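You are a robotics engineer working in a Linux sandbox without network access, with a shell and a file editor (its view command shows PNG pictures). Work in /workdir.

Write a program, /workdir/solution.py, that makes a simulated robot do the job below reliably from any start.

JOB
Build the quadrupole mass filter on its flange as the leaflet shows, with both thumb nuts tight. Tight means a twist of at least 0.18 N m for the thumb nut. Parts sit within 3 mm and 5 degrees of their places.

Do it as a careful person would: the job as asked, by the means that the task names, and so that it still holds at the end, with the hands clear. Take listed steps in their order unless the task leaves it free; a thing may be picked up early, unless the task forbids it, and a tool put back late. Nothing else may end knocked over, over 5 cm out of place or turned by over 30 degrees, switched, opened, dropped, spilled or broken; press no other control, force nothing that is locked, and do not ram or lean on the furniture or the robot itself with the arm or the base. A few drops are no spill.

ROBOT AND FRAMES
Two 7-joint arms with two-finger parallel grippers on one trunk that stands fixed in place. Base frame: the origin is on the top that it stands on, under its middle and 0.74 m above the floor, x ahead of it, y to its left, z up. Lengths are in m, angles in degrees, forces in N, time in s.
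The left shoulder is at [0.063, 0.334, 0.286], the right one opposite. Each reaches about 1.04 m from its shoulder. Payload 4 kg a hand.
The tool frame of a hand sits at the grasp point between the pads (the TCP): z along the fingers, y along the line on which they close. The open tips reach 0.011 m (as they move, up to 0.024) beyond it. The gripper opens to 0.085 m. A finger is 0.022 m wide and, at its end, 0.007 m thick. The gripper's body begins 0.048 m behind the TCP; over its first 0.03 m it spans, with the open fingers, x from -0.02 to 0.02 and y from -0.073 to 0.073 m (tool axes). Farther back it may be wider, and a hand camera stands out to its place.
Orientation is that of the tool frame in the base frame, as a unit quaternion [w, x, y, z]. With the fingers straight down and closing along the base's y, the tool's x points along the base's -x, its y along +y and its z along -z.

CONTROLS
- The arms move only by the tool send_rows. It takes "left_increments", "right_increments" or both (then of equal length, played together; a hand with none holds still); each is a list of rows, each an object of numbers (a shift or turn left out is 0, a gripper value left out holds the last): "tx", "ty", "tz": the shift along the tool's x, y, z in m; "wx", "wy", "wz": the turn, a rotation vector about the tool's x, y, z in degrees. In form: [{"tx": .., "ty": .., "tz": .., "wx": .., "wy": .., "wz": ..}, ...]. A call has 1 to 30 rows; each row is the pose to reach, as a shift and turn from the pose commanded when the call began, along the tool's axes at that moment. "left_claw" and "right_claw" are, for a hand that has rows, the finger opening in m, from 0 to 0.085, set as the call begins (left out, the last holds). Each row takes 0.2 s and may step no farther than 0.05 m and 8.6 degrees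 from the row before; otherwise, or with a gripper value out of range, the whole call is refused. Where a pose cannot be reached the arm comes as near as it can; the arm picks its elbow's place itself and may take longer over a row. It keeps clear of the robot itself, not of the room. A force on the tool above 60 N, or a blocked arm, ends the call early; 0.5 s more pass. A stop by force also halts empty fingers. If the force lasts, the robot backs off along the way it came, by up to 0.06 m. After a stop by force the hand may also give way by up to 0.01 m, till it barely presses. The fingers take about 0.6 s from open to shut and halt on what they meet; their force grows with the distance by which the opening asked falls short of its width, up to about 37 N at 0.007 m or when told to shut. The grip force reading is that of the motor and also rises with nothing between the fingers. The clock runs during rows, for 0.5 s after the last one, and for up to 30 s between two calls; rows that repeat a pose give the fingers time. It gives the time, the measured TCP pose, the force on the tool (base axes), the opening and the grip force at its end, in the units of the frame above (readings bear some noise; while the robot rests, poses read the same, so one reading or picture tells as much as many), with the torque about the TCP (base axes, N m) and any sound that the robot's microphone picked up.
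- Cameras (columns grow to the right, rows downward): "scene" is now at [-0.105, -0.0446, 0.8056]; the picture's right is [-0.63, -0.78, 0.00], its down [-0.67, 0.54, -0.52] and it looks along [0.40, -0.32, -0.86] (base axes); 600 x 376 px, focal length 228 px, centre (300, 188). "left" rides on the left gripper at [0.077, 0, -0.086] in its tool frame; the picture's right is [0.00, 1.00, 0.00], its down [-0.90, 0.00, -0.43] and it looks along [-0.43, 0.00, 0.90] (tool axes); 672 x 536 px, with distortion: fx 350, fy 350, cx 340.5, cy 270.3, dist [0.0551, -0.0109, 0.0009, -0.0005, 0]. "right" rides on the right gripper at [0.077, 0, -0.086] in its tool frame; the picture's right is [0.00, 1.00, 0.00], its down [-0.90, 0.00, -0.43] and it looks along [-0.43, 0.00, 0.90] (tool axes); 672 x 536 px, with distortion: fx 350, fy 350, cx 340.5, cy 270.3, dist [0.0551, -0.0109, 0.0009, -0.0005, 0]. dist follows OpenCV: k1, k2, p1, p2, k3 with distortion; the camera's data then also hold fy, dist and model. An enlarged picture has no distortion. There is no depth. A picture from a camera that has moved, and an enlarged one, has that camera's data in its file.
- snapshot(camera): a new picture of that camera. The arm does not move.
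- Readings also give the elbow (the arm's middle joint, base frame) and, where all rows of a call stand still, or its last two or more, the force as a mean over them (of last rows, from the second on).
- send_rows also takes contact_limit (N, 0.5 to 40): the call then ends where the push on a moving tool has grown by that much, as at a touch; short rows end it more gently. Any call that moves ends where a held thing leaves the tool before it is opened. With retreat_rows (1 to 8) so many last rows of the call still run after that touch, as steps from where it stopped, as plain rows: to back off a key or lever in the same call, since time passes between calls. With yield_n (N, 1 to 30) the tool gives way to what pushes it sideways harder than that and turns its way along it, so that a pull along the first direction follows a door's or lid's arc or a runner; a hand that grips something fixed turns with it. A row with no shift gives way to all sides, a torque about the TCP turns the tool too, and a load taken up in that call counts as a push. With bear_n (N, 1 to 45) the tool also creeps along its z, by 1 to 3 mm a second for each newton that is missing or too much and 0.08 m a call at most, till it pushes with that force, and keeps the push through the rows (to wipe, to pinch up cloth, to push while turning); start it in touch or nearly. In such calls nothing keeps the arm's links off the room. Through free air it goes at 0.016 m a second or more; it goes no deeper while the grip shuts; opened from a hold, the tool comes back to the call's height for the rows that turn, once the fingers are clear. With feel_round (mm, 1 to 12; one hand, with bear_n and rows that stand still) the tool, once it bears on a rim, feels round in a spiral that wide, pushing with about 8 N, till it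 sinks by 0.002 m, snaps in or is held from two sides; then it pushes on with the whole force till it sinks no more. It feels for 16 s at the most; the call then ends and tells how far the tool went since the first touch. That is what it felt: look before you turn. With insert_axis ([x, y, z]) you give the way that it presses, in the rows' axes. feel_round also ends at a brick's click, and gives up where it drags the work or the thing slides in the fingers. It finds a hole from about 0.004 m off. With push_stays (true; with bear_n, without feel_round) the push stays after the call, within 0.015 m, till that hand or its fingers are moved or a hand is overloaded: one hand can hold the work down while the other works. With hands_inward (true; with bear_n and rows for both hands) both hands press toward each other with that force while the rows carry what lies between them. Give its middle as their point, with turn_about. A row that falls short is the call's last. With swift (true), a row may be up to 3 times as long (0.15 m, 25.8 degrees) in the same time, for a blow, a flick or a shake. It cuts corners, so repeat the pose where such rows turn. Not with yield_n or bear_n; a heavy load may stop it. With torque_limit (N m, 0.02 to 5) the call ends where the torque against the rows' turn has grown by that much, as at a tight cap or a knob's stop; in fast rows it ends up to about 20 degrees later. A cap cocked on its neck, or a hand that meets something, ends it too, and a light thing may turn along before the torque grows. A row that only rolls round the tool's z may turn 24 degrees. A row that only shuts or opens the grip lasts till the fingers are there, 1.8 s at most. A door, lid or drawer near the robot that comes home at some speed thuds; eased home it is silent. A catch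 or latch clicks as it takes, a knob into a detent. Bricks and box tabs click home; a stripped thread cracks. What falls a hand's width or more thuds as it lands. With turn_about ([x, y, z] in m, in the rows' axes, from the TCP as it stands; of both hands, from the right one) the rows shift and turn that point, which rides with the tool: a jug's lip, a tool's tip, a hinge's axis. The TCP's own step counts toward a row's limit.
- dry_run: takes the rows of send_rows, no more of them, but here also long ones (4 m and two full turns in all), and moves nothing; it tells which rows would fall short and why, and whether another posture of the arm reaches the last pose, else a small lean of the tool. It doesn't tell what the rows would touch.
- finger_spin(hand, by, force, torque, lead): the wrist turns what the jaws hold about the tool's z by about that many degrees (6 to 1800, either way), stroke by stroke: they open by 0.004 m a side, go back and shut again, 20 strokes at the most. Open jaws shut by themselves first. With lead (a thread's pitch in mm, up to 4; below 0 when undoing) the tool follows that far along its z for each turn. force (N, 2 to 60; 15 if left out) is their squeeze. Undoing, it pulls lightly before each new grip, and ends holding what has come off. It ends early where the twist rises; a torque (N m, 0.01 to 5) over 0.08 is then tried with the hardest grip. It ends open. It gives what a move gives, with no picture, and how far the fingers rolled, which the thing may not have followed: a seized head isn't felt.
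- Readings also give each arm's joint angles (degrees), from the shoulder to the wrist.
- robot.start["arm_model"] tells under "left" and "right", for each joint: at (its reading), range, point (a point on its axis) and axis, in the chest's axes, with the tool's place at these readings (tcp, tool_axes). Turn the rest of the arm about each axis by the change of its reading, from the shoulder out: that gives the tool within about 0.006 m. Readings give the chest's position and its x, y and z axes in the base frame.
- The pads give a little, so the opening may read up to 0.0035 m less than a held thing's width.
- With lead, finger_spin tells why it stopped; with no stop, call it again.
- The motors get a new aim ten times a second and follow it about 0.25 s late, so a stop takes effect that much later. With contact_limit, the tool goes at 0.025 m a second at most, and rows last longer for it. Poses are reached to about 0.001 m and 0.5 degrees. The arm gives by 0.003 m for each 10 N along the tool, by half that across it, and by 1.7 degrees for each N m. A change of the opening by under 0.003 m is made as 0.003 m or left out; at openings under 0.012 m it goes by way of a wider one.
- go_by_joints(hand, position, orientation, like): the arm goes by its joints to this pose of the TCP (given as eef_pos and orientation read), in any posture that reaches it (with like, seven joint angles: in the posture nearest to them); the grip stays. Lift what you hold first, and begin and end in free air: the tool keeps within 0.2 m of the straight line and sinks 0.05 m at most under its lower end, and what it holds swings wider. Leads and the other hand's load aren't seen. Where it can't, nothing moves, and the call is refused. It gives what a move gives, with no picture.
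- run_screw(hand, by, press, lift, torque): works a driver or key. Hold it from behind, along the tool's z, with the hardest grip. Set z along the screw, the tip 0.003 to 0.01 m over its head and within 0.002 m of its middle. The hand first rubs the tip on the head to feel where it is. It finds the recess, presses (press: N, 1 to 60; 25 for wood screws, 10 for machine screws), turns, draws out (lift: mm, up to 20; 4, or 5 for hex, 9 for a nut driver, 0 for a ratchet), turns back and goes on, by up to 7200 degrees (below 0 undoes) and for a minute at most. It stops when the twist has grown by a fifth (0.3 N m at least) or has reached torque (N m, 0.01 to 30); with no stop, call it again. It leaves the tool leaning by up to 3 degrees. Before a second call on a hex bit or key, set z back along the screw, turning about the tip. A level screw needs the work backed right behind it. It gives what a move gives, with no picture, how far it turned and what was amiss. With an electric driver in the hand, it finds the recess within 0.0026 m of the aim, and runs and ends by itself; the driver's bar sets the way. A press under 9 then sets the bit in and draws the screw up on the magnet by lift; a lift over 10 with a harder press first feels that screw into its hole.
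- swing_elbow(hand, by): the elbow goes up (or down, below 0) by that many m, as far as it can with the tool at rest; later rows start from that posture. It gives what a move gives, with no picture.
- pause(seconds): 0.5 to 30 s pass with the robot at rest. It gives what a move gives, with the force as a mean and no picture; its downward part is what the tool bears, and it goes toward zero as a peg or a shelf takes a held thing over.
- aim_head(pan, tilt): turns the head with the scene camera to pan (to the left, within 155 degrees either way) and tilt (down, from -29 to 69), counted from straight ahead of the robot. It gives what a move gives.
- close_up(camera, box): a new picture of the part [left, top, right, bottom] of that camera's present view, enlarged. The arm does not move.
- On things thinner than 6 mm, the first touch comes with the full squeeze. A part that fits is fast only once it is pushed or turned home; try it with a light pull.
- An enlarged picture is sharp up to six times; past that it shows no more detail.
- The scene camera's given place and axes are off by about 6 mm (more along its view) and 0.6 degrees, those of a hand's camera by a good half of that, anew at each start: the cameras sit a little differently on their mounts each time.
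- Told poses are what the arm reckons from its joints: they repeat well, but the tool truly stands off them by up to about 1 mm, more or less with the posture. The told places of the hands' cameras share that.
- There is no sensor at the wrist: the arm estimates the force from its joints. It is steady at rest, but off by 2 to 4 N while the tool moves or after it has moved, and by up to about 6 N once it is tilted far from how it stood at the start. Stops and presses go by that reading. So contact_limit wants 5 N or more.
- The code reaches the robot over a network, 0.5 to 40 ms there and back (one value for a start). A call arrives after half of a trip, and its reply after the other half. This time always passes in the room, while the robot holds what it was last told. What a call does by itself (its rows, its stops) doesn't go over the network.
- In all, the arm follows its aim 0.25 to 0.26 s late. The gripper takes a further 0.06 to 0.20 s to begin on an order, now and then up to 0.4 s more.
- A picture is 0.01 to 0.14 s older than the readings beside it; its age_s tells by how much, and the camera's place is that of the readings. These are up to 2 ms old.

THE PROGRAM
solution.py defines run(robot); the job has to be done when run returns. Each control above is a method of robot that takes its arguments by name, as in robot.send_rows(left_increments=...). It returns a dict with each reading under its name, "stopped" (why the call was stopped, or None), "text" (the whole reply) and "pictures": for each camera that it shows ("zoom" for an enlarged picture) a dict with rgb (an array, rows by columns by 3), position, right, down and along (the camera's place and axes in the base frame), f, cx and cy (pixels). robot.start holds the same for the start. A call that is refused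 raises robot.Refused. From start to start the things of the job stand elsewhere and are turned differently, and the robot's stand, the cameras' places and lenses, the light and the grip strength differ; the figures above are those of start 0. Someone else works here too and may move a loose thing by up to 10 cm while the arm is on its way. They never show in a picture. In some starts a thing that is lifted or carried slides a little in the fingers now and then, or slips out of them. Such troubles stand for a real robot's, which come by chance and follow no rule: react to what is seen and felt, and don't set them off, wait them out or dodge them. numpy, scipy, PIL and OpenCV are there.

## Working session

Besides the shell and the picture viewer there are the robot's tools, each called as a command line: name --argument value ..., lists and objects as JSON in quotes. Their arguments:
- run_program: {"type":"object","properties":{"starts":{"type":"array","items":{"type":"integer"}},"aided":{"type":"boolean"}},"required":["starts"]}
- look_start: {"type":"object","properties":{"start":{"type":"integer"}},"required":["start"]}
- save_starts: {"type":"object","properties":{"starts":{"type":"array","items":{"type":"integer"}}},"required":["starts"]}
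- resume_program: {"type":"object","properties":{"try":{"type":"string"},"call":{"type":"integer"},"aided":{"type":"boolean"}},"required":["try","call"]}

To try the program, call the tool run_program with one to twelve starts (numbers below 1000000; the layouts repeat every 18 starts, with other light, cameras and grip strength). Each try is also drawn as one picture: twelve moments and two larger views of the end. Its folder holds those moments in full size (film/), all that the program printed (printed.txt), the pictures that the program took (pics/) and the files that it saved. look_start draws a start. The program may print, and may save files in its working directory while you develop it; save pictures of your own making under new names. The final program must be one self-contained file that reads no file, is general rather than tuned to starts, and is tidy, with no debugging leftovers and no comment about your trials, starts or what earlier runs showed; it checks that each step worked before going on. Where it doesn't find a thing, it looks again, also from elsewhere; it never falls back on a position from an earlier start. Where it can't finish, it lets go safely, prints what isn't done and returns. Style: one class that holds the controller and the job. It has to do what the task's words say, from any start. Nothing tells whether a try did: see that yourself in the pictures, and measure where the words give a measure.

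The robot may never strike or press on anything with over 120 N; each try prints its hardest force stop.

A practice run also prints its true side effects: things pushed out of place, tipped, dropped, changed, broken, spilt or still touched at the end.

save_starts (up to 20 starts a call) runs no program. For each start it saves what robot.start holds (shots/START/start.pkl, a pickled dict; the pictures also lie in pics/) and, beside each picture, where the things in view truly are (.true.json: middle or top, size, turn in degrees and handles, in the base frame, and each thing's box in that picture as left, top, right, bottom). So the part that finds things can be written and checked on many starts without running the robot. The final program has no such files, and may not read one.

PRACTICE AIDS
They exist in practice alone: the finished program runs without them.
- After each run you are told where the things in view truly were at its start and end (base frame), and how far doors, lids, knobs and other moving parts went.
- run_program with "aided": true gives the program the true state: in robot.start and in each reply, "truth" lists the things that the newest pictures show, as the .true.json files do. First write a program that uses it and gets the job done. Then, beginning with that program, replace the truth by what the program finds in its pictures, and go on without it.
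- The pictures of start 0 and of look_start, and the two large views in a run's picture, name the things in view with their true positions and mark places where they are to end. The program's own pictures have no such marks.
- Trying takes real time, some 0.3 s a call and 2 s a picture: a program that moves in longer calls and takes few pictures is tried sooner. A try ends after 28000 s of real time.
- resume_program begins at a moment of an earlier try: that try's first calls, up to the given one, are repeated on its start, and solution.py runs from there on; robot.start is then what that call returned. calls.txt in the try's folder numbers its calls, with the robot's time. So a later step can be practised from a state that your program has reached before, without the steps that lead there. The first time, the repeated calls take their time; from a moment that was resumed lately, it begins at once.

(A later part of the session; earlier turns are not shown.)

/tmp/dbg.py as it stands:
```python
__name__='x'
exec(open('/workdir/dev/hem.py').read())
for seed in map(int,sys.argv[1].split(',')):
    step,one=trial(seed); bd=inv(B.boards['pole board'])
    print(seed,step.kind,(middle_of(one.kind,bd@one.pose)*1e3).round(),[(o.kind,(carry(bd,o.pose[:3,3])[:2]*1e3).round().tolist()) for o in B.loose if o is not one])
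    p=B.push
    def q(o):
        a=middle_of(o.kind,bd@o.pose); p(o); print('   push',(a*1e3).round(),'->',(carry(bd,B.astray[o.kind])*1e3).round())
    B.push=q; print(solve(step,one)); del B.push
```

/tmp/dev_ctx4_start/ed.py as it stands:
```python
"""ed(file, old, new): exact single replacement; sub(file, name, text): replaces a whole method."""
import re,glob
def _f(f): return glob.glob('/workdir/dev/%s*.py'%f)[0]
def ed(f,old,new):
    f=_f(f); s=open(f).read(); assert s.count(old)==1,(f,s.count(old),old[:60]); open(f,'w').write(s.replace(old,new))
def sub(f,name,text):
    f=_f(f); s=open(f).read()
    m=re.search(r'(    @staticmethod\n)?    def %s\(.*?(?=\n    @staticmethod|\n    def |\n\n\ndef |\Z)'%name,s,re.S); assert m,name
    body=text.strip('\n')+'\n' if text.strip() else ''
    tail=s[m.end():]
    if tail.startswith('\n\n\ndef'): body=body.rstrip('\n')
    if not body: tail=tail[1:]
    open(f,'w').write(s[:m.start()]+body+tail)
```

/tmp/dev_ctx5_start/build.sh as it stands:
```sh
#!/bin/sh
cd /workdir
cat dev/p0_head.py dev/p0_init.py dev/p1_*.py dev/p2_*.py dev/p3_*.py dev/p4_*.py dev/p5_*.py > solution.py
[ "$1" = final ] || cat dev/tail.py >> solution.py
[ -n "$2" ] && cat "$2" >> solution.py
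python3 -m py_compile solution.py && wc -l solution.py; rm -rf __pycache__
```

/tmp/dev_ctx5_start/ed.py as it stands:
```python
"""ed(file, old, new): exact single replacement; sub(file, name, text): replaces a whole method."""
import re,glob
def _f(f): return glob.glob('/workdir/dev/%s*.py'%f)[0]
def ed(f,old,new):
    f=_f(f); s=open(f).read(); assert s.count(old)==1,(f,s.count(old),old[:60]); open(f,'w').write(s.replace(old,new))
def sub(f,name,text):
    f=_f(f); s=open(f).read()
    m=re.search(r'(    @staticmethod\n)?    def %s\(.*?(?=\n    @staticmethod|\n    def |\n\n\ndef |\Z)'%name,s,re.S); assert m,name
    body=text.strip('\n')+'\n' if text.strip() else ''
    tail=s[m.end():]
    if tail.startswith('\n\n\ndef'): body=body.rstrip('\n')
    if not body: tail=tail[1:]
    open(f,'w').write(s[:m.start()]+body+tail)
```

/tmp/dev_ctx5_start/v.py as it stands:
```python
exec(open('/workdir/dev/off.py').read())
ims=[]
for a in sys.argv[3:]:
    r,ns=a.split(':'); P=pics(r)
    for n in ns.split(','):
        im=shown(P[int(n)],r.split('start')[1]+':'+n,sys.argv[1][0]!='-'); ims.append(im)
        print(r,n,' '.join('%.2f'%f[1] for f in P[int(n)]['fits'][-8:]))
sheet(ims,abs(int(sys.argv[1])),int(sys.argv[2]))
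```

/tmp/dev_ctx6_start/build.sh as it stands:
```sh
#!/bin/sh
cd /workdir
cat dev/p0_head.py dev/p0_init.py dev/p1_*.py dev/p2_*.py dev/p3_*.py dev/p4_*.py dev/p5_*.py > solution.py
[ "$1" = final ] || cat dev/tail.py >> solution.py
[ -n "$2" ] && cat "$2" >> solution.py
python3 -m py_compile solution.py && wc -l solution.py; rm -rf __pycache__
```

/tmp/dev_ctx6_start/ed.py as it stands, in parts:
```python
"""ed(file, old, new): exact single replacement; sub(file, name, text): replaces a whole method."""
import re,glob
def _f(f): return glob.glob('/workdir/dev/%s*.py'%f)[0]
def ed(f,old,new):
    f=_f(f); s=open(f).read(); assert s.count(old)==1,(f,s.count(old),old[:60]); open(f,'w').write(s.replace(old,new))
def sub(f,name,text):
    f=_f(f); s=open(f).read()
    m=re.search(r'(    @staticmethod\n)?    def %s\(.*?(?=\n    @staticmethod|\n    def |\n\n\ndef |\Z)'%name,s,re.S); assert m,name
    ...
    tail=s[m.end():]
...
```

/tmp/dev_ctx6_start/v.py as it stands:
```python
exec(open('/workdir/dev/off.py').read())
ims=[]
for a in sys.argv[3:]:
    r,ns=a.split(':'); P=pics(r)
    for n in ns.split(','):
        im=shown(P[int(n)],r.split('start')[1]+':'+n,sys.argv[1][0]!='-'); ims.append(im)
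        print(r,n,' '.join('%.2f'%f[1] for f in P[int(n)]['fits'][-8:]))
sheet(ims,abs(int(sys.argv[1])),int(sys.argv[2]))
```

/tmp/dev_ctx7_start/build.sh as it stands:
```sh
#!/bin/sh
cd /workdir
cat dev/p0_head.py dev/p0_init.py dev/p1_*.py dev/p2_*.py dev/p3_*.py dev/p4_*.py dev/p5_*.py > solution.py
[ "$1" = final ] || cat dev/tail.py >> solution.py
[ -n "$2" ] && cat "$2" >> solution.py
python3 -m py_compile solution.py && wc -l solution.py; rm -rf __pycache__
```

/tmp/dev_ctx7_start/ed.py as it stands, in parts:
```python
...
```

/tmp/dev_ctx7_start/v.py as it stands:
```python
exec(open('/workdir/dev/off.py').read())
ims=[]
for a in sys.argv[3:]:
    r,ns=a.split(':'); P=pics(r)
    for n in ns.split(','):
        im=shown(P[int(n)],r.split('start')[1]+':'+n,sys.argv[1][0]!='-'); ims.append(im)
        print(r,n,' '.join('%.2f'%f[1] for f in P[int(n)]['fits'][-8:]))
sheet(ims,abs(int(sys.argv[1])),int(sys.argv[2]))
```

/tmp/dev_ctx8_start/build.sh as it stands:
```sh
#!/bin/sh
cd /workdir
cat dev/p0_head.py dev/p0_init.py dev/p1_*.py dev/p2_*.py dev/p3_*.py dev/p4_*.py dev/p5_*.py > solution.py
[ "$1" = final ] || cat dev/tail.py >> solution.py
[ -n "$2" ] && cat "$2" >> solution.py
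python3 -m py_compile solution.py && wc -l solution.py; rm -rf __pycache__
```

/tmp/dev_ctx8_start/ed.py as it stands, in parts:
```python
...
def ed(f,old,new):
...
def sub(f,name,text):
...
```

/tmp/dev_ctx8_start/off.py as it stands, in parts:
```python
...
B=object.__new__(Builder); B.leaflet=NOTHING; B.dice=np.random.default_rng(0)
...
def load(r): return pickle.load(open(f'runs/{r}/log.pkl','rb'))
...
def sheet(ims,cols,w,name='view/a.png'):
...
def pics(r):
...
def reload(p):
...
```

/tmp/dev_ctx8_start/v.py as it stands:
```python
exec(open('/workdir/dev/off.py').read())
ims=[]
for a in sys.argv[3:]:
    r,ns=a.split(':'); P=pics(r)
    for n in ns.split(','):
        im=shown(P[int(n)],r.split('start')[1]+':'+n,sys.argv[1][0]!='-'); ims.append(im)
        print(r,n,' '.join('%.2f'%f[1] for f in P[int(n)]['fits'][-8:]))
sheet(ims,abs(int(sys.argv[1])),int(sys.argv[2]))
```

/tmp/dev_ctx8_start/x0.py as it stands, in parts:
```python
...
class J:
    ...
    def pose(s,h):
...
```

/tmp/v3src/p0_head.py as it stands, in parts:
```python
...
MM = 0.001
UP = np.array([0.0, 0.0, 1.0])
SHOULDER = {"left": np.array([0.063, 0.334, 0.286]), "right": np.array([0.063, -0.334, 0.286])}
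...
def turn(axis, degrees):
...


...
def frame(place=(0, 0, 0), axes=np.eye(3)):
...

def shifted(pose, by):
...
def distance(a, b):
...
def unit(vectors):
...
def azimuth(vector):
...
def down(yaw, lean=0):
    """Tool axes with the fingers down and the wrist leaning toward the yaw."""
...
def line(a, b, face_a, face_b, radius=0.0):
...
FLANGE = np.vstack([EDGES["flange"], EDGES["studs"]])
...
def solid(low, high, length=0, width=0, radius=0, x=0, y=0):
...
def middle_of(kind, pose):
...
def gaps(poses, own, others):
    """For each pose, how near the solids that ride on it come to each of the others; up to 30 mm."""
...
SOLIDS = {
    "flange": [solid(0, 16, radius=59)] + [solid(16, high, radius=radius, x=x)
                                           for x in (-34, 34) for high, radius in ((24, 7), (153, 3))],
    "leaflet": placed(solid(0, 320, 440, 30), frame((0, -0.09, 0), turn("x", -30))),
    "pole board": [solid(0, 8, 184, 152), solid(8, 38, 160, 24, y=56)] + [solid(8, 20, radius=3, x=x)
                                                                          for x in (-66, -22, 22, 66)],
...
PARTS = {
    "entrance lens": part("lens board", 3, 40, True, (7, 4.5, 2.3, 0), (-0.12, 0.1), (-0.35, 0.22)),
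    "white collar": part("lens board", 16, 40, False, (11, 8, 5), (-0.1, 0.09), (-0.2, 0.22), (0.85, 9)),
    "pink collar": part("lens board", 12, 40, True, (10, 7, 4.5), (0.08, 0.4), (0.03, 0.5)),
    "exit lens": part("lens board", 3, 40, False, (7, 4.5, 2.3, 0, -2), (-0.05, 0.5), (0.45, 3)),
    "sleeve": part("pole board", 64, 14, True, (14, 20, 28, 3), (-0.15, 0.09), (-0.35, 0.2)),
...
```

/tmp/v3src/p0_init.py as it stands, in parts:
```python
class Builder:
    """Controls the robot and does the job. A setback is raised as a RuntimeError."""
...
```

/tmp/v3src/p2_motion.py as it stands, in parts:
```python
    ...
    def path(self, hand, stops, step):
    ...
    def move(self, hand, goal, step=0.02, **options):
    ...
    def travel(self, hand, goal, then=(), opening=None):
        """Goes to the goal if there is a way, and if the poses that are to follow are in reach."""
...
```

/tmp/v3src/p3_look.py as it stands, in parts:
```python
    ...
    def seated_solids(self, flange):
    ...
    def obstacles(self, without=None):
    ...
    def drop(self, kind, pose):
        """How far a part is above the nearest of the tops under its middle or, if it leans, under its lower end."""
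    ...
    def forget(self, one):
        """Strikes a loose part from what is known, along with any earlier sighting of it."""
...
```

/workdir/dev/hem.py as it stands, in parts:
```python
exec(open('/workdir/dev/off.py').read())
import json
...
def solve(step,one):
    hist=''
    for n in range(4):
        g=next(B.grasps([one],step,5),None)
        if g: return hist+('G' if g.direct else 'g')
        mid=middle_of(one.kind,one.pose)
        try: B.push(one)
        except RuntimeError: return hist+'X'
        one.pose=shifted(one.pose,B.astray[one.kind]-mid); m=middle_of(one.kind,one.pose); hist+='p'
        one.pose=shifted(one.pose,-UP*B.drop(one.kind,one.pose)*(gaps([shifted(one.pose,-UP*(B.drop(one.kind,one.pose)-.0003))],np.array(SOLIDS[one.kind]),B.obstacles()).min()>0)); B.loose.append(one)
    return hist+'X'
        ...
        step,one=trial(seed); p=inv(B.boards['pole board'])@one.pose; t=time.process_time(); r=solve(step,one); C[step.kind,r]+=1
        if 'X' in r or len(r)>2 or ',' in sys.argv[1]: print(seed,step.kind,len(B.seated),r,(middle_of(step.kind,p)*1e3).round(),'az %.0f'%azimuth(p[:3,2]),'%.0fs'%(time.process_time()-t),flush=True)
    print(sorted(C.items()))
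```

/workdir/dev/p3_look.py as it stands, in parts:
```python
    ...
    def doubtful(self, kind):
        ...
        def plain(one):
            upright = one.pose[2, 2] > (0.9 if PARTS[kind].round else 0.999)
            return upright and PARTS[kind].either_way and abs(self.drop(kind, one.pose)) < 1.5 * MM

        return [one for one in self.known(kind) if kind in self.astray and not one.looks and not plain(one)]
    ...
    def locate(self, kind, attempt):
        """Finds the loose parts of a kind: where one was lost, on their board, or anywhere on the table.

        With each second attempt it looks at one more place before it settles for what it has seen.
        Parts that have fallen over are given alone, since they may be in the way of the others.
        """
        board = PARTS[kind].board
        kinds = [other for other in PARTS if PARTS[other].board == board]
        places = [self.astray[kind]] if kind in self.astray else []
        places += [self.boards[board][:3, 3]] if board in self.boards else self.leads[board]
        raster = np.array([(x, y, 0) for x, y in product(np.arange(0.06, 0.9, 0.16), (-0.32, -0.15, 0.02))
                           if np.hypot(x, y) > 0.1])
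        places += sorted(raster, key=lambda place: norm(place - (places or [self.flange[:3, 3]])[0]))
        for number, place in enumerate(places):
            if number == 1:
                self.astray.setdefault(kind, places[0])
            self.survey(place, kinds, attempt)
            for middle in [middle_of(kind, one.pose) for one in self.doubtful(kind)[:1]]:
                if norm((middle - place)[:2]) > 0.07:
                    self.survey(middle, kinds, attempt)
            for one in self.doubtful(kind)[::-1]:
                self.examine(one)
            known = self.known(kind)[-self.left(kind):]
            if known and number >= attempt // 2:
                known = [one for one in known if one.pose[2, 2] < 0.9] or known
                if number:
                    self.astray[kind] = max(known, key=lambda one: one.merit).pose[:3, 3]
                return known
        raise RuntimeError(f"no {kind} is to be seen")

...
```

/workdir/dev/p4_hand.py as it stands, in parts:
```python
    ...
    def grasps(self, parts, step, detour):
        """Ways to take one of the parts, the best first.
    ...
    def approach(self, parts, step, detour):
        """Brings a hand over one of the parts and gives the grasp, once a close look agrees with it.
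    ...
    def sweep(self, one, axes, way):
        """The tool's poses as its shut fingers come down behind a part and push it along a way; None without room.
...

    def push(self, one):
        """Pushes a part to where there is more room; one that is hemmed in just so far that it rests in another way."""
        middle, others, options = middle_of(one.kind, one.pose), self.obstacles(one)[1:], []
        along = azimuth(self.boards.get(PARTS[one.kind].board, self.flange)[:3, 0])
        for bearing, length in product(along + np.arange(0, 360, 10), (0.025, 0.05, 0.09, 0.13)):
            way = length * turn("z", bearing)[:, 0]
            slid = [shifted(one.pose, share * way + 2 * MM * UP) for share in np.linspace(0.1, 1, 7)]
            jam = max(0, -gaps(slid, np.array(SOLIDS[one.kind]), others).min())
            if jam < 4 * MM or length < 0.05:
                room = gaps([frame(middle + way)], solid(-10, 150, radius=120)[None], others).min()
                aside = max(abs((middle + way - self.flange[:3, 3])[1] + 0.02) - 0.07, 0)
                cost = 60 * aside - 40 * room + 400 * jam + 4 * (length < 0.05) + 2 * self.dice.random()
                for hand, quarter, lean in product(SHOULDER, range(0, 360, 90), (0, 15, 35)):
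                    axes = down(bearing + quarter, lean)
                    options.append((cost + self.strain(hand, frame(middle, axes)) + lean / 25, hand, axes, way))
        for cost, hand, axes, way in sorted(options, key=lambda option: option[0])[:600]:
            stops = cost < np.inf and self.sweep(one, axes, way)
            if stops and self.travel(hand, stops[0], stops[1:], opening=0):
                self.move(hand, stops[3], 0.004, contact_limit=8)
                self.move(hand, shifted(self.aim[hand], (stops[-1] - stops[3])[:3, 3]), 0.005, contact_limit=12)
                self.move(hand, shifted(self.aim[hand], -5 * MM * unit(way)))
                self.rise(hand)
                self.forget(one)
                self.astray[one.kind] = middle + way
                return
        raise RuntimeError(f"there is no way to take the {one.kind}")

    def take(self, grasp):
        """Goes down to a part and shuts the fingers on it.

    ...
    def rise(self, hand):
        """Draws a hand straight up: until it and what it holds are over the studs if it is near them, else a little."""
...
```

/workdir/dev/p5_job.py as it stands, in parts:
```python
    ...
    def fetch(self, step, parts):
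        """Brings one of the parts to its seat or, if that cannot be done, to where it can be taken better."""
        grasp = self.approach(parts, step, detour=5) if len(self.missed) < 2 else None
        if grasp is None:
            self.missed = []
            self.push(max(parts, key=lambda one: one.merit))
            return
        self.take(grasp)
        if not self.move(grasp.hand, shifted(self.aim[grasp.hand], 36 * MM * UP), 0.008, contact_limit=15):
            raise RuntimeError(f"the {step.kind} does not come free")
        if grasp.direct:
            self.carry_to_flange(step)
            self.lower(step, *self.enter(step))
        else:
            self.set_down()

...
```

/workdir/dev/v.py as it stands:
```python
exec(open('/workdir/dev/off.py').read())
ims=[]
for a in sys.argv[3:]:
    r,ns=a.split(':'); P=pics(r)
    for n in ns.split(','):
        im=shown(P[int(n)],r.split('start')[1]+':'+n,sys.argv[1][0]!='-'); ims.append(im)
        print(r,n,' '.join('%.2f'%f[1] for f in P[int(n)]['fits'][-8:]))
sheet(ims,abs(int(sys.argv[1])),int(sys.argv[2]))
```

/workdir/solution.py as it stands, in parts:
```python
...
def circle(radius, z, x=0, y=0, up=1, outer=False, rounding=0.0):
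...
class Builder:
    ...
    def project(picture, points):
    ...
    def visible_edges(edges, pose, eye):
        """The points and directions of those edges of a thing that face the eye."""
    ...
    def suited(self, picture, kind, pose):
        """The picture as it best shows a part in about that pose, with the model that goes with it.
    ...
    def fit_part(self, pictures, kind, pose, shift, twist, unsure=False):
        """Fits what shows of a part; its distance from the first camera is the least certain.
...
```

```bash
cd /workdir; python3 - <<'E'
import sys; sys.path.insert(0,'/workdir/dev')
from ed import *
sub('p4','push','''    def push(self, one):
        """Pushes a part to where there is more room; one that is hemmed in just so far that it rests in another way."""
        middle, others, options = middle_of(one.kind, one.pose), self.obstacles(one)[1:], []
        along = azimuth(self.boards.get(PARTS[one.kind].board, self.flange)[:3, 0])
        for bearing, length in product(along + np.arange(0, 360, 10), (0.025, 0.05, 0.09, 0.13)):
            way = length * turn("z", bearing)[:, 0]
            slid = [shifted(one.pose, share * way + 2 * MM * UP) for share in np.linspace(0.1, 1, 10)]
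            jam = max(0, -gaps(slid, np.array(SOLIDS[one.kind]), others).min())
            if jam < 4 * MM or length < 0.05:
                beside = gaps([frame(middle + way)], solid(-500, 500, radius=40)[None], others)[0]
                room = beside[beside > -40 * MM].min()
                outside = np.maximum(np.abs((middle + way - self.flange[:3, 3])[:2] + (0, 0.02)) - (0.35, 0.07), 0)
                cost = 60 * (outside.sum() - room) + 400 * jam + 4 * (length < 0.05) + 8 * length + self.dice.random()
                for hand, quarter, lean in product(SHOULDER, range(0, 360, 90), (0, 15, 35)):
                    axes = down(bearing + quarter, lean)
                    strain = max(self.strain(hand, frame(place, axes)) for place in (middle, middle + way))
                    options.append((cost + strain + lean / 25, hand, axes, way))
        for cost, hand, axes, way in sorted(options, key=lambda option: option[0])[:600]:
            stops = cost < np.inf and self.sweep(one, axes, way)
            if stops and self.travel(hand, stops[0], stops[1:], opening=0):
                self.move(hand, stops[3], 0.004, contact_limit=8)
                self.move(hand, shifted(self.aim[hand], (stops[-1] - stops[3])[:3, 3]), 0.005, contact_limit=12)
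                self.move(hand, shifted(self.aim[hand], -5 * MM * unit(way)))
                self.rise(hand)
                self.forget(one)
                self.astray[one.kind] = middle + way
                return
        raise RuntimeError(f"there is no way to take the {one.kind}")
''')
ed('p5','''        """Brings one of the parts to its seat or, if that cannot be done, to where it can be taken better."""
        grasp = self.approach(parts, step, detour=5) if len(self.missed) < 2 else None
        if grasp is None:
            self.missed = []
            self.push(max(parts, key=lambda one: one.merit))
            return
''','''        """Brings one of the parts to its seat or, if that cannot be done, to where it can be taken better.

        Those that have fallen over come first, since they may be in the way of the others.
        """
        fallen, upright = ([one for one in parts if (one.pose[2, 2] > 0.9) == up] for up in (False, True))
        grasp = len(self.missed) < 2 and (self.approach(fallen, step, 5) or self.approach(upright, step, 5))
        if not grasp:
            self.missed = []
            self.push(max(fallen or upright, key=lambda one: one.merit))
            return
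''')
ed('p3','''        With each second attempt it looks at one more place before it settles for what it has seen.
        Parts that have fallen over are given alone, since they may be in the way of the others.
''','''        With each second attempt it looks at one more place before it settles for what it has seen.
''')
ed('p3','''                known = [one for one in known if one.pose[2, 2] < 0.9] or known
                if number:
                    self.astray[kind] = max(known, key=lambda one: one.merit).pose[:3, 3]
''','''                if number:
                    self.astray[kind] = max(known, key=lambda one: (one.pose[2, 2] < 0.9, one.merit)).pose[:3, 3]
''')
ed('p3','''            return upright and PARTS[kind].either_way and abs(self.drop(kind, one.pose)) < 1.5 * MM
''','''            at_home = distance(one.pose, self.boards.get(PARTS[kind].board, one.pose)) < 0.12
            return upright and at_home and PARTS[kind].either_way and abs(self.drop(kind, one.pose)) < 1.5 * MM
''')
E
python3 - <<'E'
s=open('/workdir/dev/hem.py').read()
s=s.replace("        mid=middle_of(one.kind,one.pose)\n","        same=[o for o in B.loose if o.kind==one.kind and o is not one]\n        if same:\n            B.loose=[o for o in B.loose if not any(o is x for x in same)]; hist+='u'\n            g=next(B.grasps([one],step,5),None)\n            if g: return hist+'g'\n        mid=middle_of(one.kind,one.pose)\n").replace("len(r)>2","r.count('p')>1")
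open('/workdir/dev/hem.py','w').write(s)
E
(timeout 570 python3 dev/hem.py 0:60 > /tmp/h1.txt 2>&1 & timeout 570 python3 dev/hem.py 60:120 > /tmp/h2.txt 2>&1; wait); cat /tmp/h1.txt /tmp/h2.txt
```

```text
9 nut 12 uppg [20. 30. 21.] az 0 16s
53 sleeve 2 uppg [27. 35. 15.] az 176 30s
55 spacer 10 ppppX [31. 35. 15.] az 22 18s
[(('nut', 'G'), 2), (('nut', 'g'), 3), (('nut', 'pg'), 2), (('nut', 'ug'), 1), (('nut', 'upg'), 1), (('nut', 'uppg'), 1), (('rod', 'G'), 23), (('rod', 'g'), 10), (('rod', 'upG'), 1), (('sleeve', 'G'), 3), (('sleeve', 'g'), 1), (('sleeve', 'uppg'), 1), (('spacer', 'G'), 3), (('spacer', 'g'), 1), (('spacer', 'pG'), 2), (('spacer', 'pg'), 1), (('spacer', 'ppppX'), 1), (('spacer', 'upG'), 2), (('spacer', 'upg'), 1)]
61 rod 8 ppG [31. 38. 14.] az 0 23s
69 rod 7 upX [ 55. 174.   6.] az 14 54s
86 rod 7 uppG [47. 38. 14.] az 0 32s
96 spacer 9 uppppX [52. 34. 15.] az 165 17s
```

View /workdir/runs/062_start311/film/11_1782s.png

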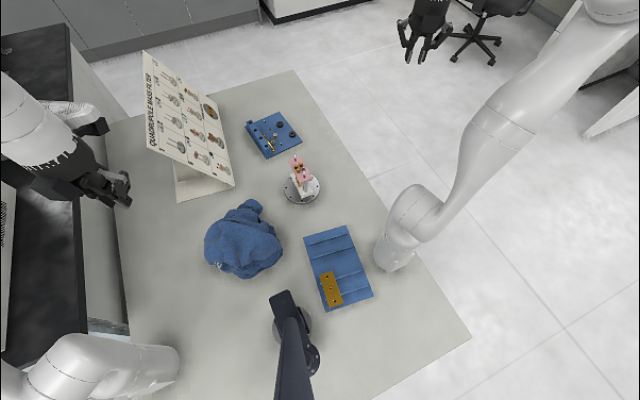

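```bash
cd /workdir; python3 - <<'E'
import json,cv2,numpy as np,glob
ims=[]
for s in (0,1,6,11):
    j=json.load(open(f'shots/{s}/pics/000_scene.json')); im=cv2.imread(f'shots/{s}/pics/000_scene.png')
    xs,ys=np.arange(-.2,1.4,.002),np.arange(.4,-.6,-.002); P=np.dstack(np.meshgrid(xs,ys,0.))-j['position']
    L=P@np.array([j['right'],j['down'],j['along']]).T; uv=(L[...,:2]/np.maximum(L[...,2:],.01)*j['f']+(j['cx'],j['cy'])).astype('f4')
    o=cv2.remap(im,uv,None,cv2.INTER_LINEAR)
    for x in np.arange(0,1.3,.2): cv2.putText(o,'%.1f'%x,(int((x+.2)/.002),490),0,.5,(0,0,255),1); cv2.line(o,(int((x+.2)/.002),460),(int((x+.2)/.002),500),(0,0,255))
    for y in np.arange(-.4,.4,.2): cv2.putText(o,'%.1f'%y,(0,int((.4-y)/.002)),0,.5,(0,0,255),1)
    ims.append(o)
cv2.imwrite('view/a.png',np.vstack([np.hstack(ims[:2]),np.hstack(ims[2:])]))
E
```

```text
(no output)
```

View /workdir/view/a.png

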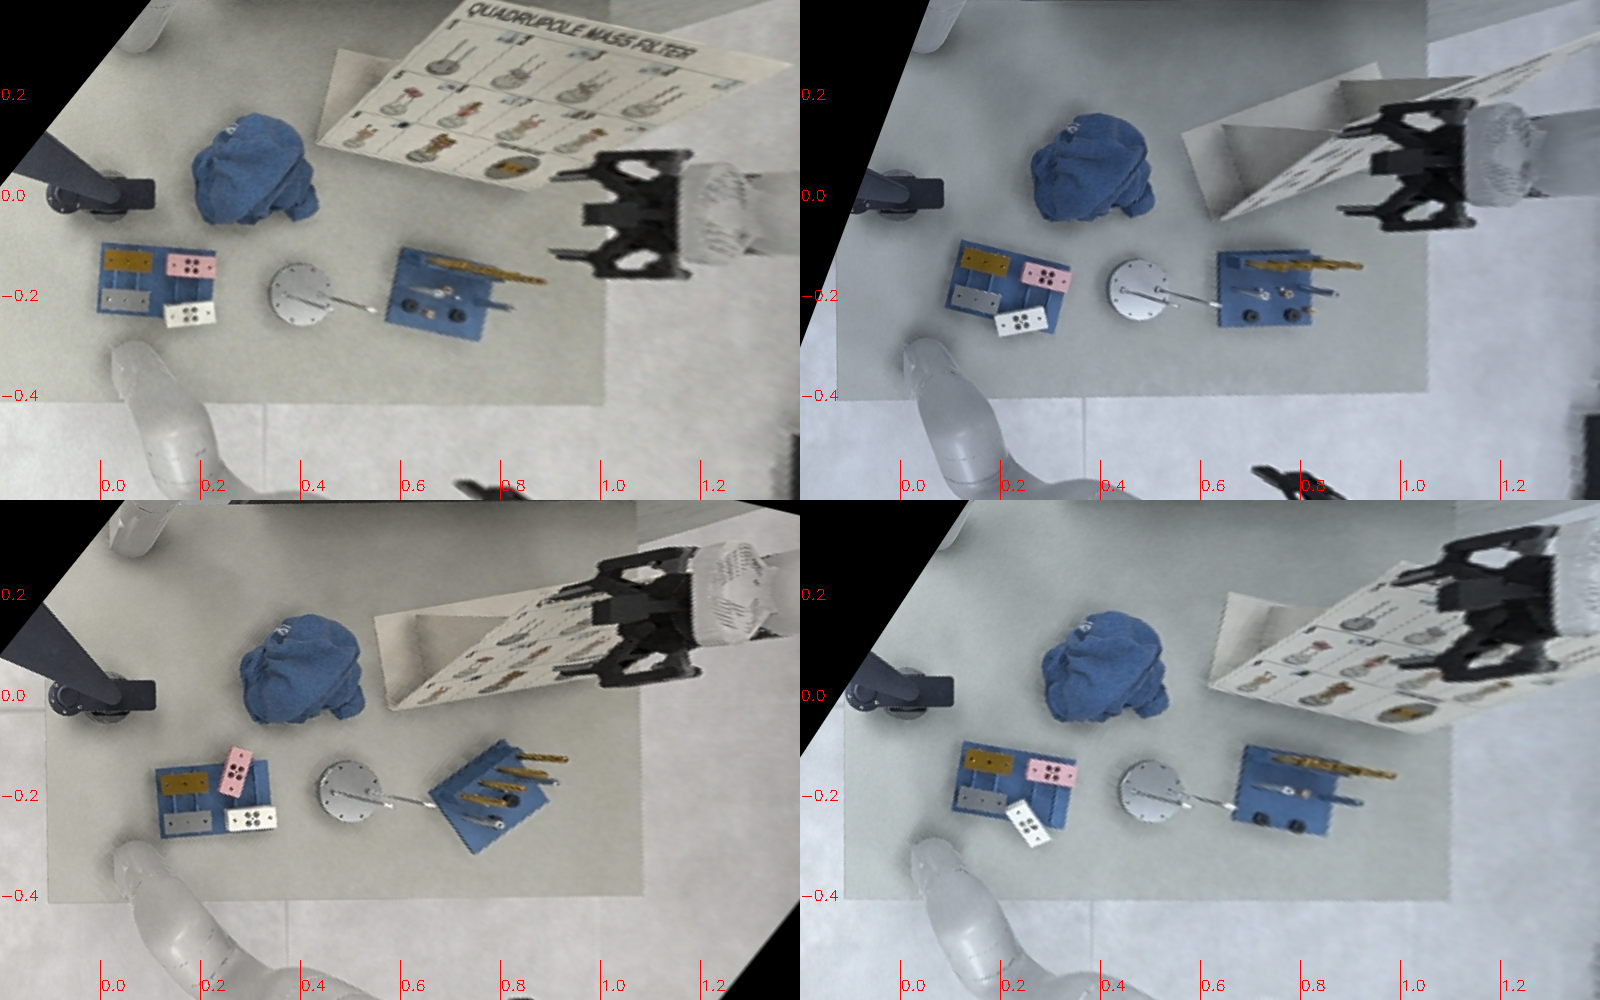

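```bash
cd /workdir; python3 - <<'E'
import sys; sys.path.insert(0,'/workdir/dev')
from ed import *
ed('p4','''                outside = np.maximum(np.abs((middle + way - self.flange[:3, 3])[:2] + (0, 0.02)) - (0.35, 0.07), 0)
''','''                outside = np.maximum(np.abs((middle + way - self.flange[:3, 3])[:2] - (0.05, -0.02)) - (0.38, 0.08), 0)
''')
E
(timeout 570 python3 /tmp/dbg.py 55,96,9,53,61 > /tmp/h1.txt 2>&1 & timeout 570 python3 /tmp/dbg.py 69,77,112,56,86,97 > /tmp/h2.txt 2>&1; wait); cat /tmp/h1.txt /tmp/h2.txt
```

```text
55 spacer [31. 35. 15.] [('nut', [-40.0, -52.0]), ('nut', [21.0, -32.0])]
   push [31. 35. 15.] -> [161.  35.  15.]
pG
96 spacer [52. 34. 15.] [('spacer', [-54.0, 27.0]), ('nut', [53.0, -70.0]), ('nut', [-21.0, -39.0])]
   push [52. 34. 15.] -> [ 3. 26. 15.]
   push [ 3. 26. 15.] -> [133.  26.  15.]
uppG
9 nut [20. 30. 21.] [('nut', [-62.0, -45.0])]
   push [20. 30. 21.] -> [150.  30.  21.]
upg
53 sleeve [27. 35. 15.] [('rod', [66.0, 56.0]), ('rod', [-66.0, 56.0]), ('rod', [22.0, 56.0]), ('rod', [-22.0, 56.0]), ('sleeve', [66.0, 0.0]), ('spacer', [8.0, -4.0]), ('spacer', [3.0, -47.0]), ('nut', [41.0, -52.0]), ('nut', [-41.0, -51.0])]
   push [27. 35. 15.] -> [-23.  35.  15.]
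   push [-23.  35.  15.] -> [-153.   35.   15.]
uppg
61 rod [31. 38. 14.] [('spacer', [-22.0, -0.0]), ('spacer', [29.0, -16.0]), ('nut', [22.0, -54.0]), ('nut', [-62.0, -45.0])]
   push [31. 38. 14.] -> [-19.  38.  14.]
   push [-19.  38.  14.] -> [-149.   38.   14.]
ppG
69 rod [ 55. 174.   6.] [('rod', [-22.0, 56.0]), ('spacer', [-5.0, 9.0]), ('spacer', [-26.0, -41.0]), ('nut', [-64.0, -35.0]), ('nut', [28.0, -34.0])]
   push [ 55. 174.   6.] -> [ 74. 190.   6.]
upX
77 spacer [-18.  36.  15.] [('nut', [-41.0, -52.0]), ('nut', [41.0, -52.0])]
   push [-18.  36.  15.] -> [-148.   36.   15.]
pg
112 sleeve [-1. 37. 15.] [('rod', [66.0, 56.0]), ('rod', [22.0, 56.0]), ('rod', [-66.0, 56.0]), ('rod', [-22.0, 56.0]), ('spacer', [14.0, 7.0]), ('nut', [-10.0, -39.0]), ('nut', [41.0, -52.0])]
   push [-1. 37. 15.] -> [-131.   37.   15.]
pG
56 spacer [15. 11. 15.] [('spacer', [-37.0, 28.0]), ('nut', [21.0, -22.0]), ('nut', [-30.0, -37.0])]
   push [15. 11. 15.] -> [-35.  11.  15.]
upg
86 rod [47. 38. 14.] [('rod', [66.0, 56.0]), ('spacer', [22.0, -0.0]), ('nut', [21.0, -32.0]), ('nut', [-40.0, -52.0])]
   push [47. 38. 14.] -> [137.  38.  14.]
upG
97 rod [32. 38. 14.] [('spacer', [2.0, -33.0]), ('spacer', [21.0, 0.0]), ('nut', [41.0, -52.0]), ('nut', [-55.0, -39.0])]
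   push [32. 38. 14.] -> [122.  38.  14.]
pg
```

```bash
cd /workdir; cat >> dev/resume.py <<'E'
_fit0 = Builder.fit
def _fit1(s, pictures, edges, pose, *a, **k):
    if edges is FLANGE and s.seated: k['screens'] = s.seated_solids(pose)
    return _fit0(s, pictures, edges, pose, *a, **k)
Builder.fit = _fit1
E
(cat dev/resume.py; echo "_SEATED, _UNTIL, _ASTRAY = 8, 9, {'rod': np.array([0.6, -0.14, 0.1])}"; echo "_loc = Builder.locate
def _loc2(s, kind, attempt):
    if attempt >= 7: raise SystemError('enough')
    return _loc(s, kind, attempt)
Builder.locate = _loc2") > /tmp/r.py; dev/build.sh dev /tmp/r.py
```

```text
1780 solution.py
```

resume_program --try "062_start311" --call 302 --aided true

```text
start 311: the program ran to its end; ended at 588 s after 105 calls; force stops 0; side effects: none; picture: runs/064_start311/film.png
truly, at the start (base frame, m): entrance lens middle [0.034, -0.205, 0.018], turned -8.0 degrees; white pole collar middle [0.161, -0.252, 0.022], turned 60.0 degrees; pink pole collar middle [0.175, -0.143, 0.022], turned -7.0 degrees; exit lens middle [0.044, -0.13, 0.02], turned -8.0 degrees; pole rod middle [0.577, -0.141, 0.058], turned 7.0 degrees; pole rod middle [0.621, -0.136, 0.058], turned 7.0 degrees; pole rod middle [0.665, -0.13, 0.058], turned 7.0 degrees; pole rod middle [0.708, -0.125, 0.058], turned 7.0 degrees; long sleeve middle [0.584, -0.197, 0.04], turned 7.0 degrees; short spacer middle [0.628, -0.191, 0.016], turned 7.0 degrees; long sleeve middle [0.715, -0.181, 0.04], turned 7.0 degrees; short spacer middle [0.6, -0.167, 0.016], turned -142.0 degrees; thumb nut middle [0.606, -0.25, 0.016], turned -178.0 degrees; thumb nut middle [0.672, -0.227, 0.016], turned 108.0 degrees; quadrupole leaflet middle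 [0.703, 0.08, 0.133], turned -7.0 degrees; pole board middle [0.65, -0.189, 0.019], turned 7.0 degrees
truly, at the end (base frame, m): entrance lens middle [0.381, -0.19, 0.026], turned 0.0 degrees; white pole collar middle [0.38, -0.19, 0.035], turned 180.0 degrees; pink pole collar middle [0.38, -0.19, 0.113], turned 0.0 degrees; exit lens middle [0.044, -0.13, 0.02], turned -8.0 degrees; pole rod middle [0.388, -0.182, 0.081], turned -11.0 degrees; pole rod middle [0.388, -0.198, 0.081], turned 13.0 degrees; pole rod middle [0.372, -0.182, 0.081], turned 7.0 degrees; pole rod middle [0.372, -0.198, 0.081], turned -56.0 degrees; long sleeve middle [0.346, -0.19, 0.075], turned -7.0 degrees; long sleeve middle [0.414, -0.19, 0.075], turned -22.0 degrees; thumb nut middle [0.671, -0.226, 0.016], turned 108.0 degrees; quadrupole flange middle [0.38, -0.19, 0.077], turned 0.0 degrees; blue lab t-shirt middle [0.267, 0.042, 0.044], its own corners (two of the hem, then the upper outer ends) [[0.276, -0.052, 0.004], [0.248, 0.052, 0.002], [0.396, -0.038, 0.012], [0.208, -0.027, 0.001]], the middle of its top edge [0.3, 0.153, 0.004], 12% lying open; lens board middle [0.098, -0.176, 0.008], turned -8.0 degrees; pole board middle [0.648, -0.187, 0.019], turned 7.0 degrees
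done
```

```bash
cd /workdir; cut -c1-260 runs/064_start311/dev.txt | sed -n 2,40p
```

```text
 447.5 #27 calibrate right True mount [-1.7  2.5 -5.4] [-0.1 -0.1  0.1] flange [ 380.  -189.4    0.4] y0.0 t0.0 (2.2s)
 471.6 #43 calibrate left True mount [ 0.5 -0.6 10.3] [0.2 0.2 0.1] flange [ 380.8 -189.8    0.3] y0.1 t0.1 (2.1s)
 471.6 #43 prepare {'lens board': [[101, -174, 2], [137, -179, 0]], 'pole board': [[658, -184, 1], [82, -168, 0]]} (15.4s)
 475.4 #46 survey pic10 at [ 658.8 -184.1    1. ] boards ['p']:  TRUE [ 388 -181   81] t0 [ 372 -182   81] t0 [ 614 -155   14] t90 (1.8s)
 478.6 #49 survey pic11 at [ 600. -140.  100.] boards ['p']: rod [ 615 -154   13] t90 s0.51 TRUE [ 388 -181   81] t0 [ 372 -182   81] t0 [ 614 -155   14] t90 (3.7s)
 484.1 #52 examine pic12 [ 615.2 -154.2   13.2] -> [ 615.6 -154.1   13.6] az-173 t89.5 s0.46 ERR [ 1.6  0.9 -0.4] tt90 (1.0s)
 484.1 #52 approach NO WAY (8.9s)
 484.1 #52 approach NO WAY (0.0s)
 513.8 #60 push [ 615.6 -154.1   13.6] -> [ 565.9 -160.1   13.6] (3.2s)
 518.4 #63 survey pic13 at [ 565.9 -160.1   13.6] boards ['p']: rod [ 564 -157   13] t90 s0.79 TRUE [ 388 -181   81] t0 [ 372 -182   81] t0 [ 565 -159   14] t90 (5.2s)
 526.8 #66 examine pic14 [ 564.8 -158.    13.3] ->  (1.0s)
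 531.0 #69 survey pic15 at [ 650.5 -189.    -0.8] boards ['p']: rod [ 565 -157   13] t90 s0.67 TRUE [ 388 -181   81] t0 [ 372 -182   81] t0 [ 565 -159   14] t90 (5.9s)
 538.3 #72 survey pic16 at [ 565.  -158.    13.7] boards ['p']: rod [ 564 -158   15] t93 s0.81 TRUE [ 388 -181   81] t0 [ 372 -182   81] t0 [ 565 -159   14] t90 (6.0s)
 547.5 #75 examine pic17 [ 564.4 -158.    15.4] -> [ 564.8 -157.8   13.9] az-172 t90.9 s0.44 ERR [-0.2  1.2 -0.1] tt90 (1.0s)
 557.2 #78 approach right rod [ 614.3 -150.9   14.7] y-165.5 t90.9 lean -72 hold [ 0.  0. 87.] open 24 pic18 sup 0.44 0.44 0.44 ERR [-0.2  1.2 -0.1] tt90 (7.2s)
 561.4 #81 take w 12.1 (0.0s)
 566.4 #85 measure_flange True [ 379.6 -188.9    0.1] y0.1 t0.0 pic19 sup 0.88 (0.2s)
 569.5 #89 check_grip pic21 sup 0.50 0.50 0.40 0.41 0.35 0.34 in flange [-34.7  38.7 143.3] y120.3 t30.9 ERR [-1.2  2.5  1.3] tt33 (1.7s)
 574.7 #92 check_grip pic22 sup 0.68 0.72 0.72 in flange [ -8.7  -8.9 129.5] y89.8 t0.3 ERR [-0.   3.  -0.4] tt2 (0.3s)
 578.4 #95 check_grip pic23 sup 0.68 0.73 0.73 in flange [ -7.7  -5.4 112.7] y90.0 t1.9 ERR [-0.   3.  -0.3] tt2 (0.2s)
 578.4 #95 enter spin 90 release 48.0 (2.3s)
 582.6 #96 let_go at 48.3 F [-0.2, 2.8, -0.1]
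 587.7 #101 measure_flange True [ 379.9 -189.1    0.2] y0.0 t0.0 pic24 sup 0.81 (0.2s)
 587.7 #102 inspect rod [-8.1 -7.9 31. ] y-0.0 t0.0 pic25 sup 0.09 0.11 0.12 0.22 0.09 0.10 ERR [-0.2  1.   0.3] tt0 (1.4s)
 587.7 #102 install DONE rod (47.3s)
 587.7 #102 END cpu 65
```

```bash
cd /workdir; python3 dev/v.py 3 600 064_start311:11,12,13,14,17,18
```

```text
064_start311 11 0.48 0.47 0.44 0.46 0.42 0.36 0.36 0.46
064_start311 12 0.48 0.47 0.44 0.46 0.42 0.36 0.36 0.46
064_start311 13 0.38 0.44 0.43 0.44 0.44 0.49 0.46 0.44
064_start311 14 0.38 0.44 0.43 0.44 0.44 0.49 0.46 0.44
064_start311 17 0.45 0.43 0.44 0.45 0.48 0.46 0.44 0.44
064_start311 18 0.44
```

View /workdir/view/a.png

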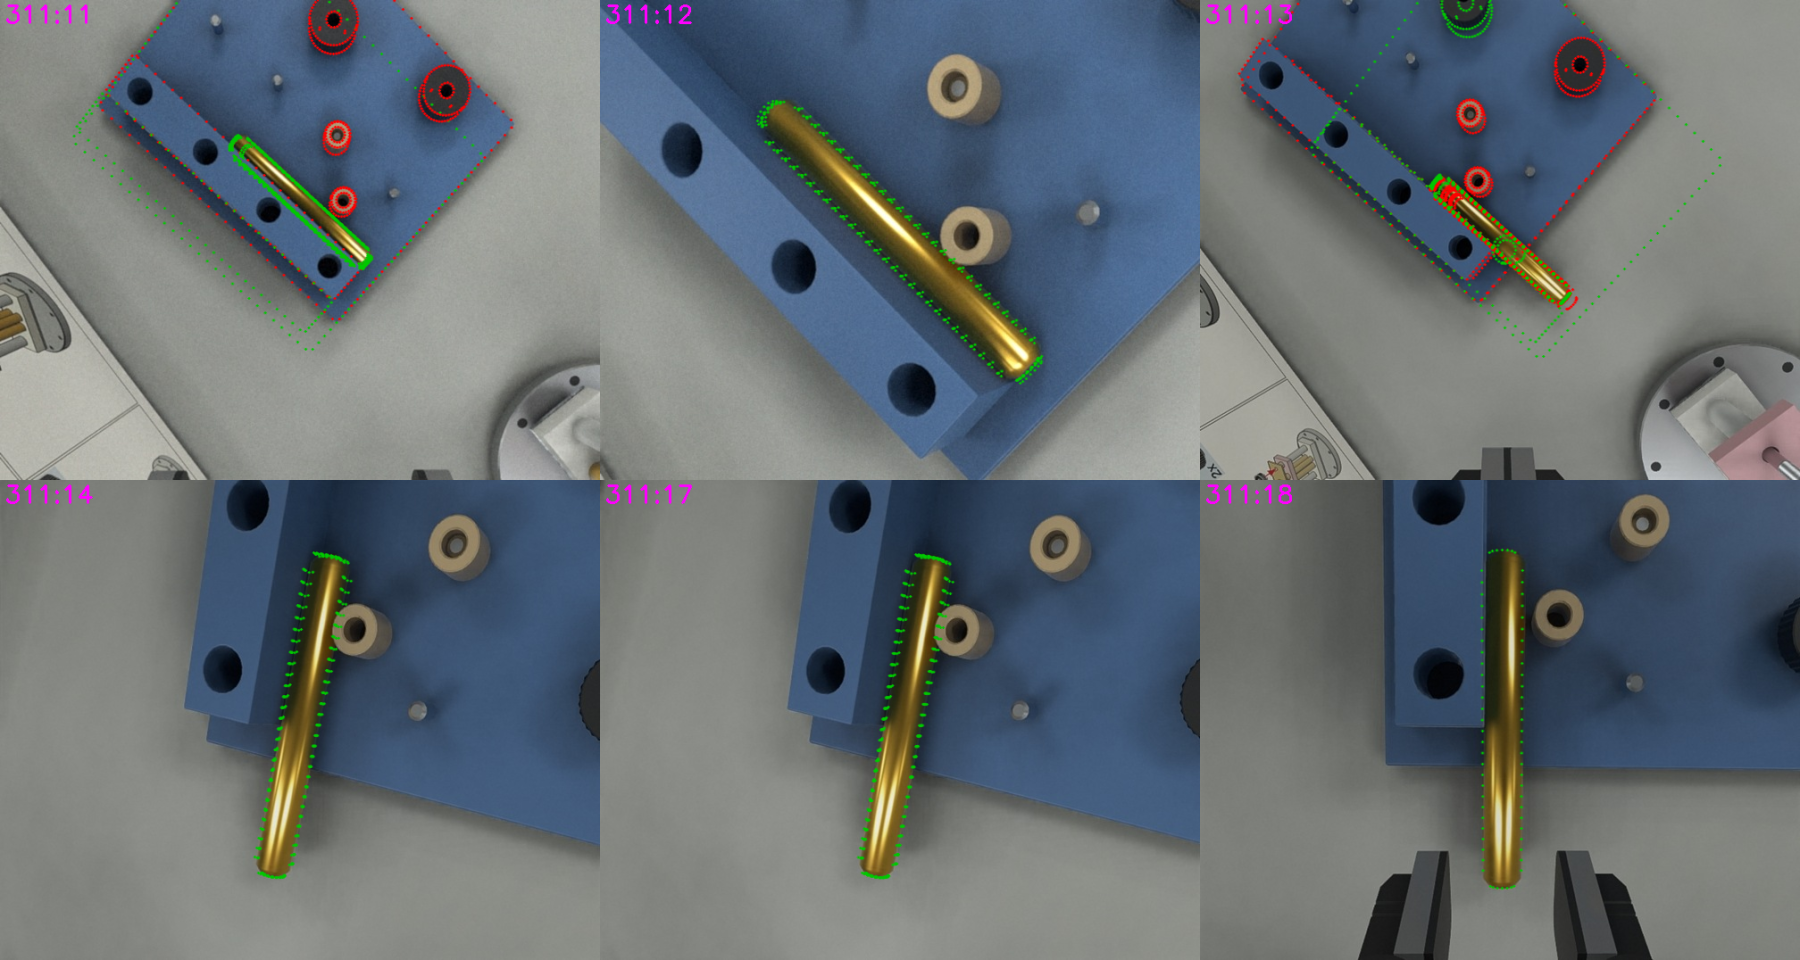

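```bash
cd /workdir; cp /tmp/final_v3.py solution.py; for f in p3_look p4_hand p5_job; do diff /tmp/v3src/$f.py dev/$f.py | grep -c '^[<>]'; done; cat > /tmp/g1.py <<'E'
exec(open('/workdir/dev/off.py').read())
P=pics('064_start311'); ims=[]
for n in (11,12,14,18):
    pic=reload(P[n]); pose=P[n]['fits'][-1][2]
    g=B.suited(pic,'rod',pose); f=B.fit_part([g],'rod',pose,1.5,2)
    raw=pic.log[...,0]-pic.log[...,2]
    print(n,'%.2f'%f.support,np.percentile(raw,[10,30,60,90]))
    for im in (np.clip((raw+.6)*170,0,255),(g.log[...,0]-.1)*600):
        o=np.dstack([im.astype('u1')]*3).copy()
        for u in B.project(pic,B.visible_edges(g.model,f.pose,pic.pose[:3,3])[0]): cv2.circle(o,tuple(u.round().astype(int).tolist()),1,(0,0,255),-1)
        ims.append(o)
sheet(ims,4,450)
E
python3 /tmp/g1.py
```

```text
7
45
12
11 0.50 [-0.45  0.01  0.02  0.04]
12 0.52 [-0.49 -0.46 -0.3   0.02]
14 0.42 [-0.47 -0.42  0.02  0.02]
18 0.66 [-0.44 -0.37  0.02  0.03]
```

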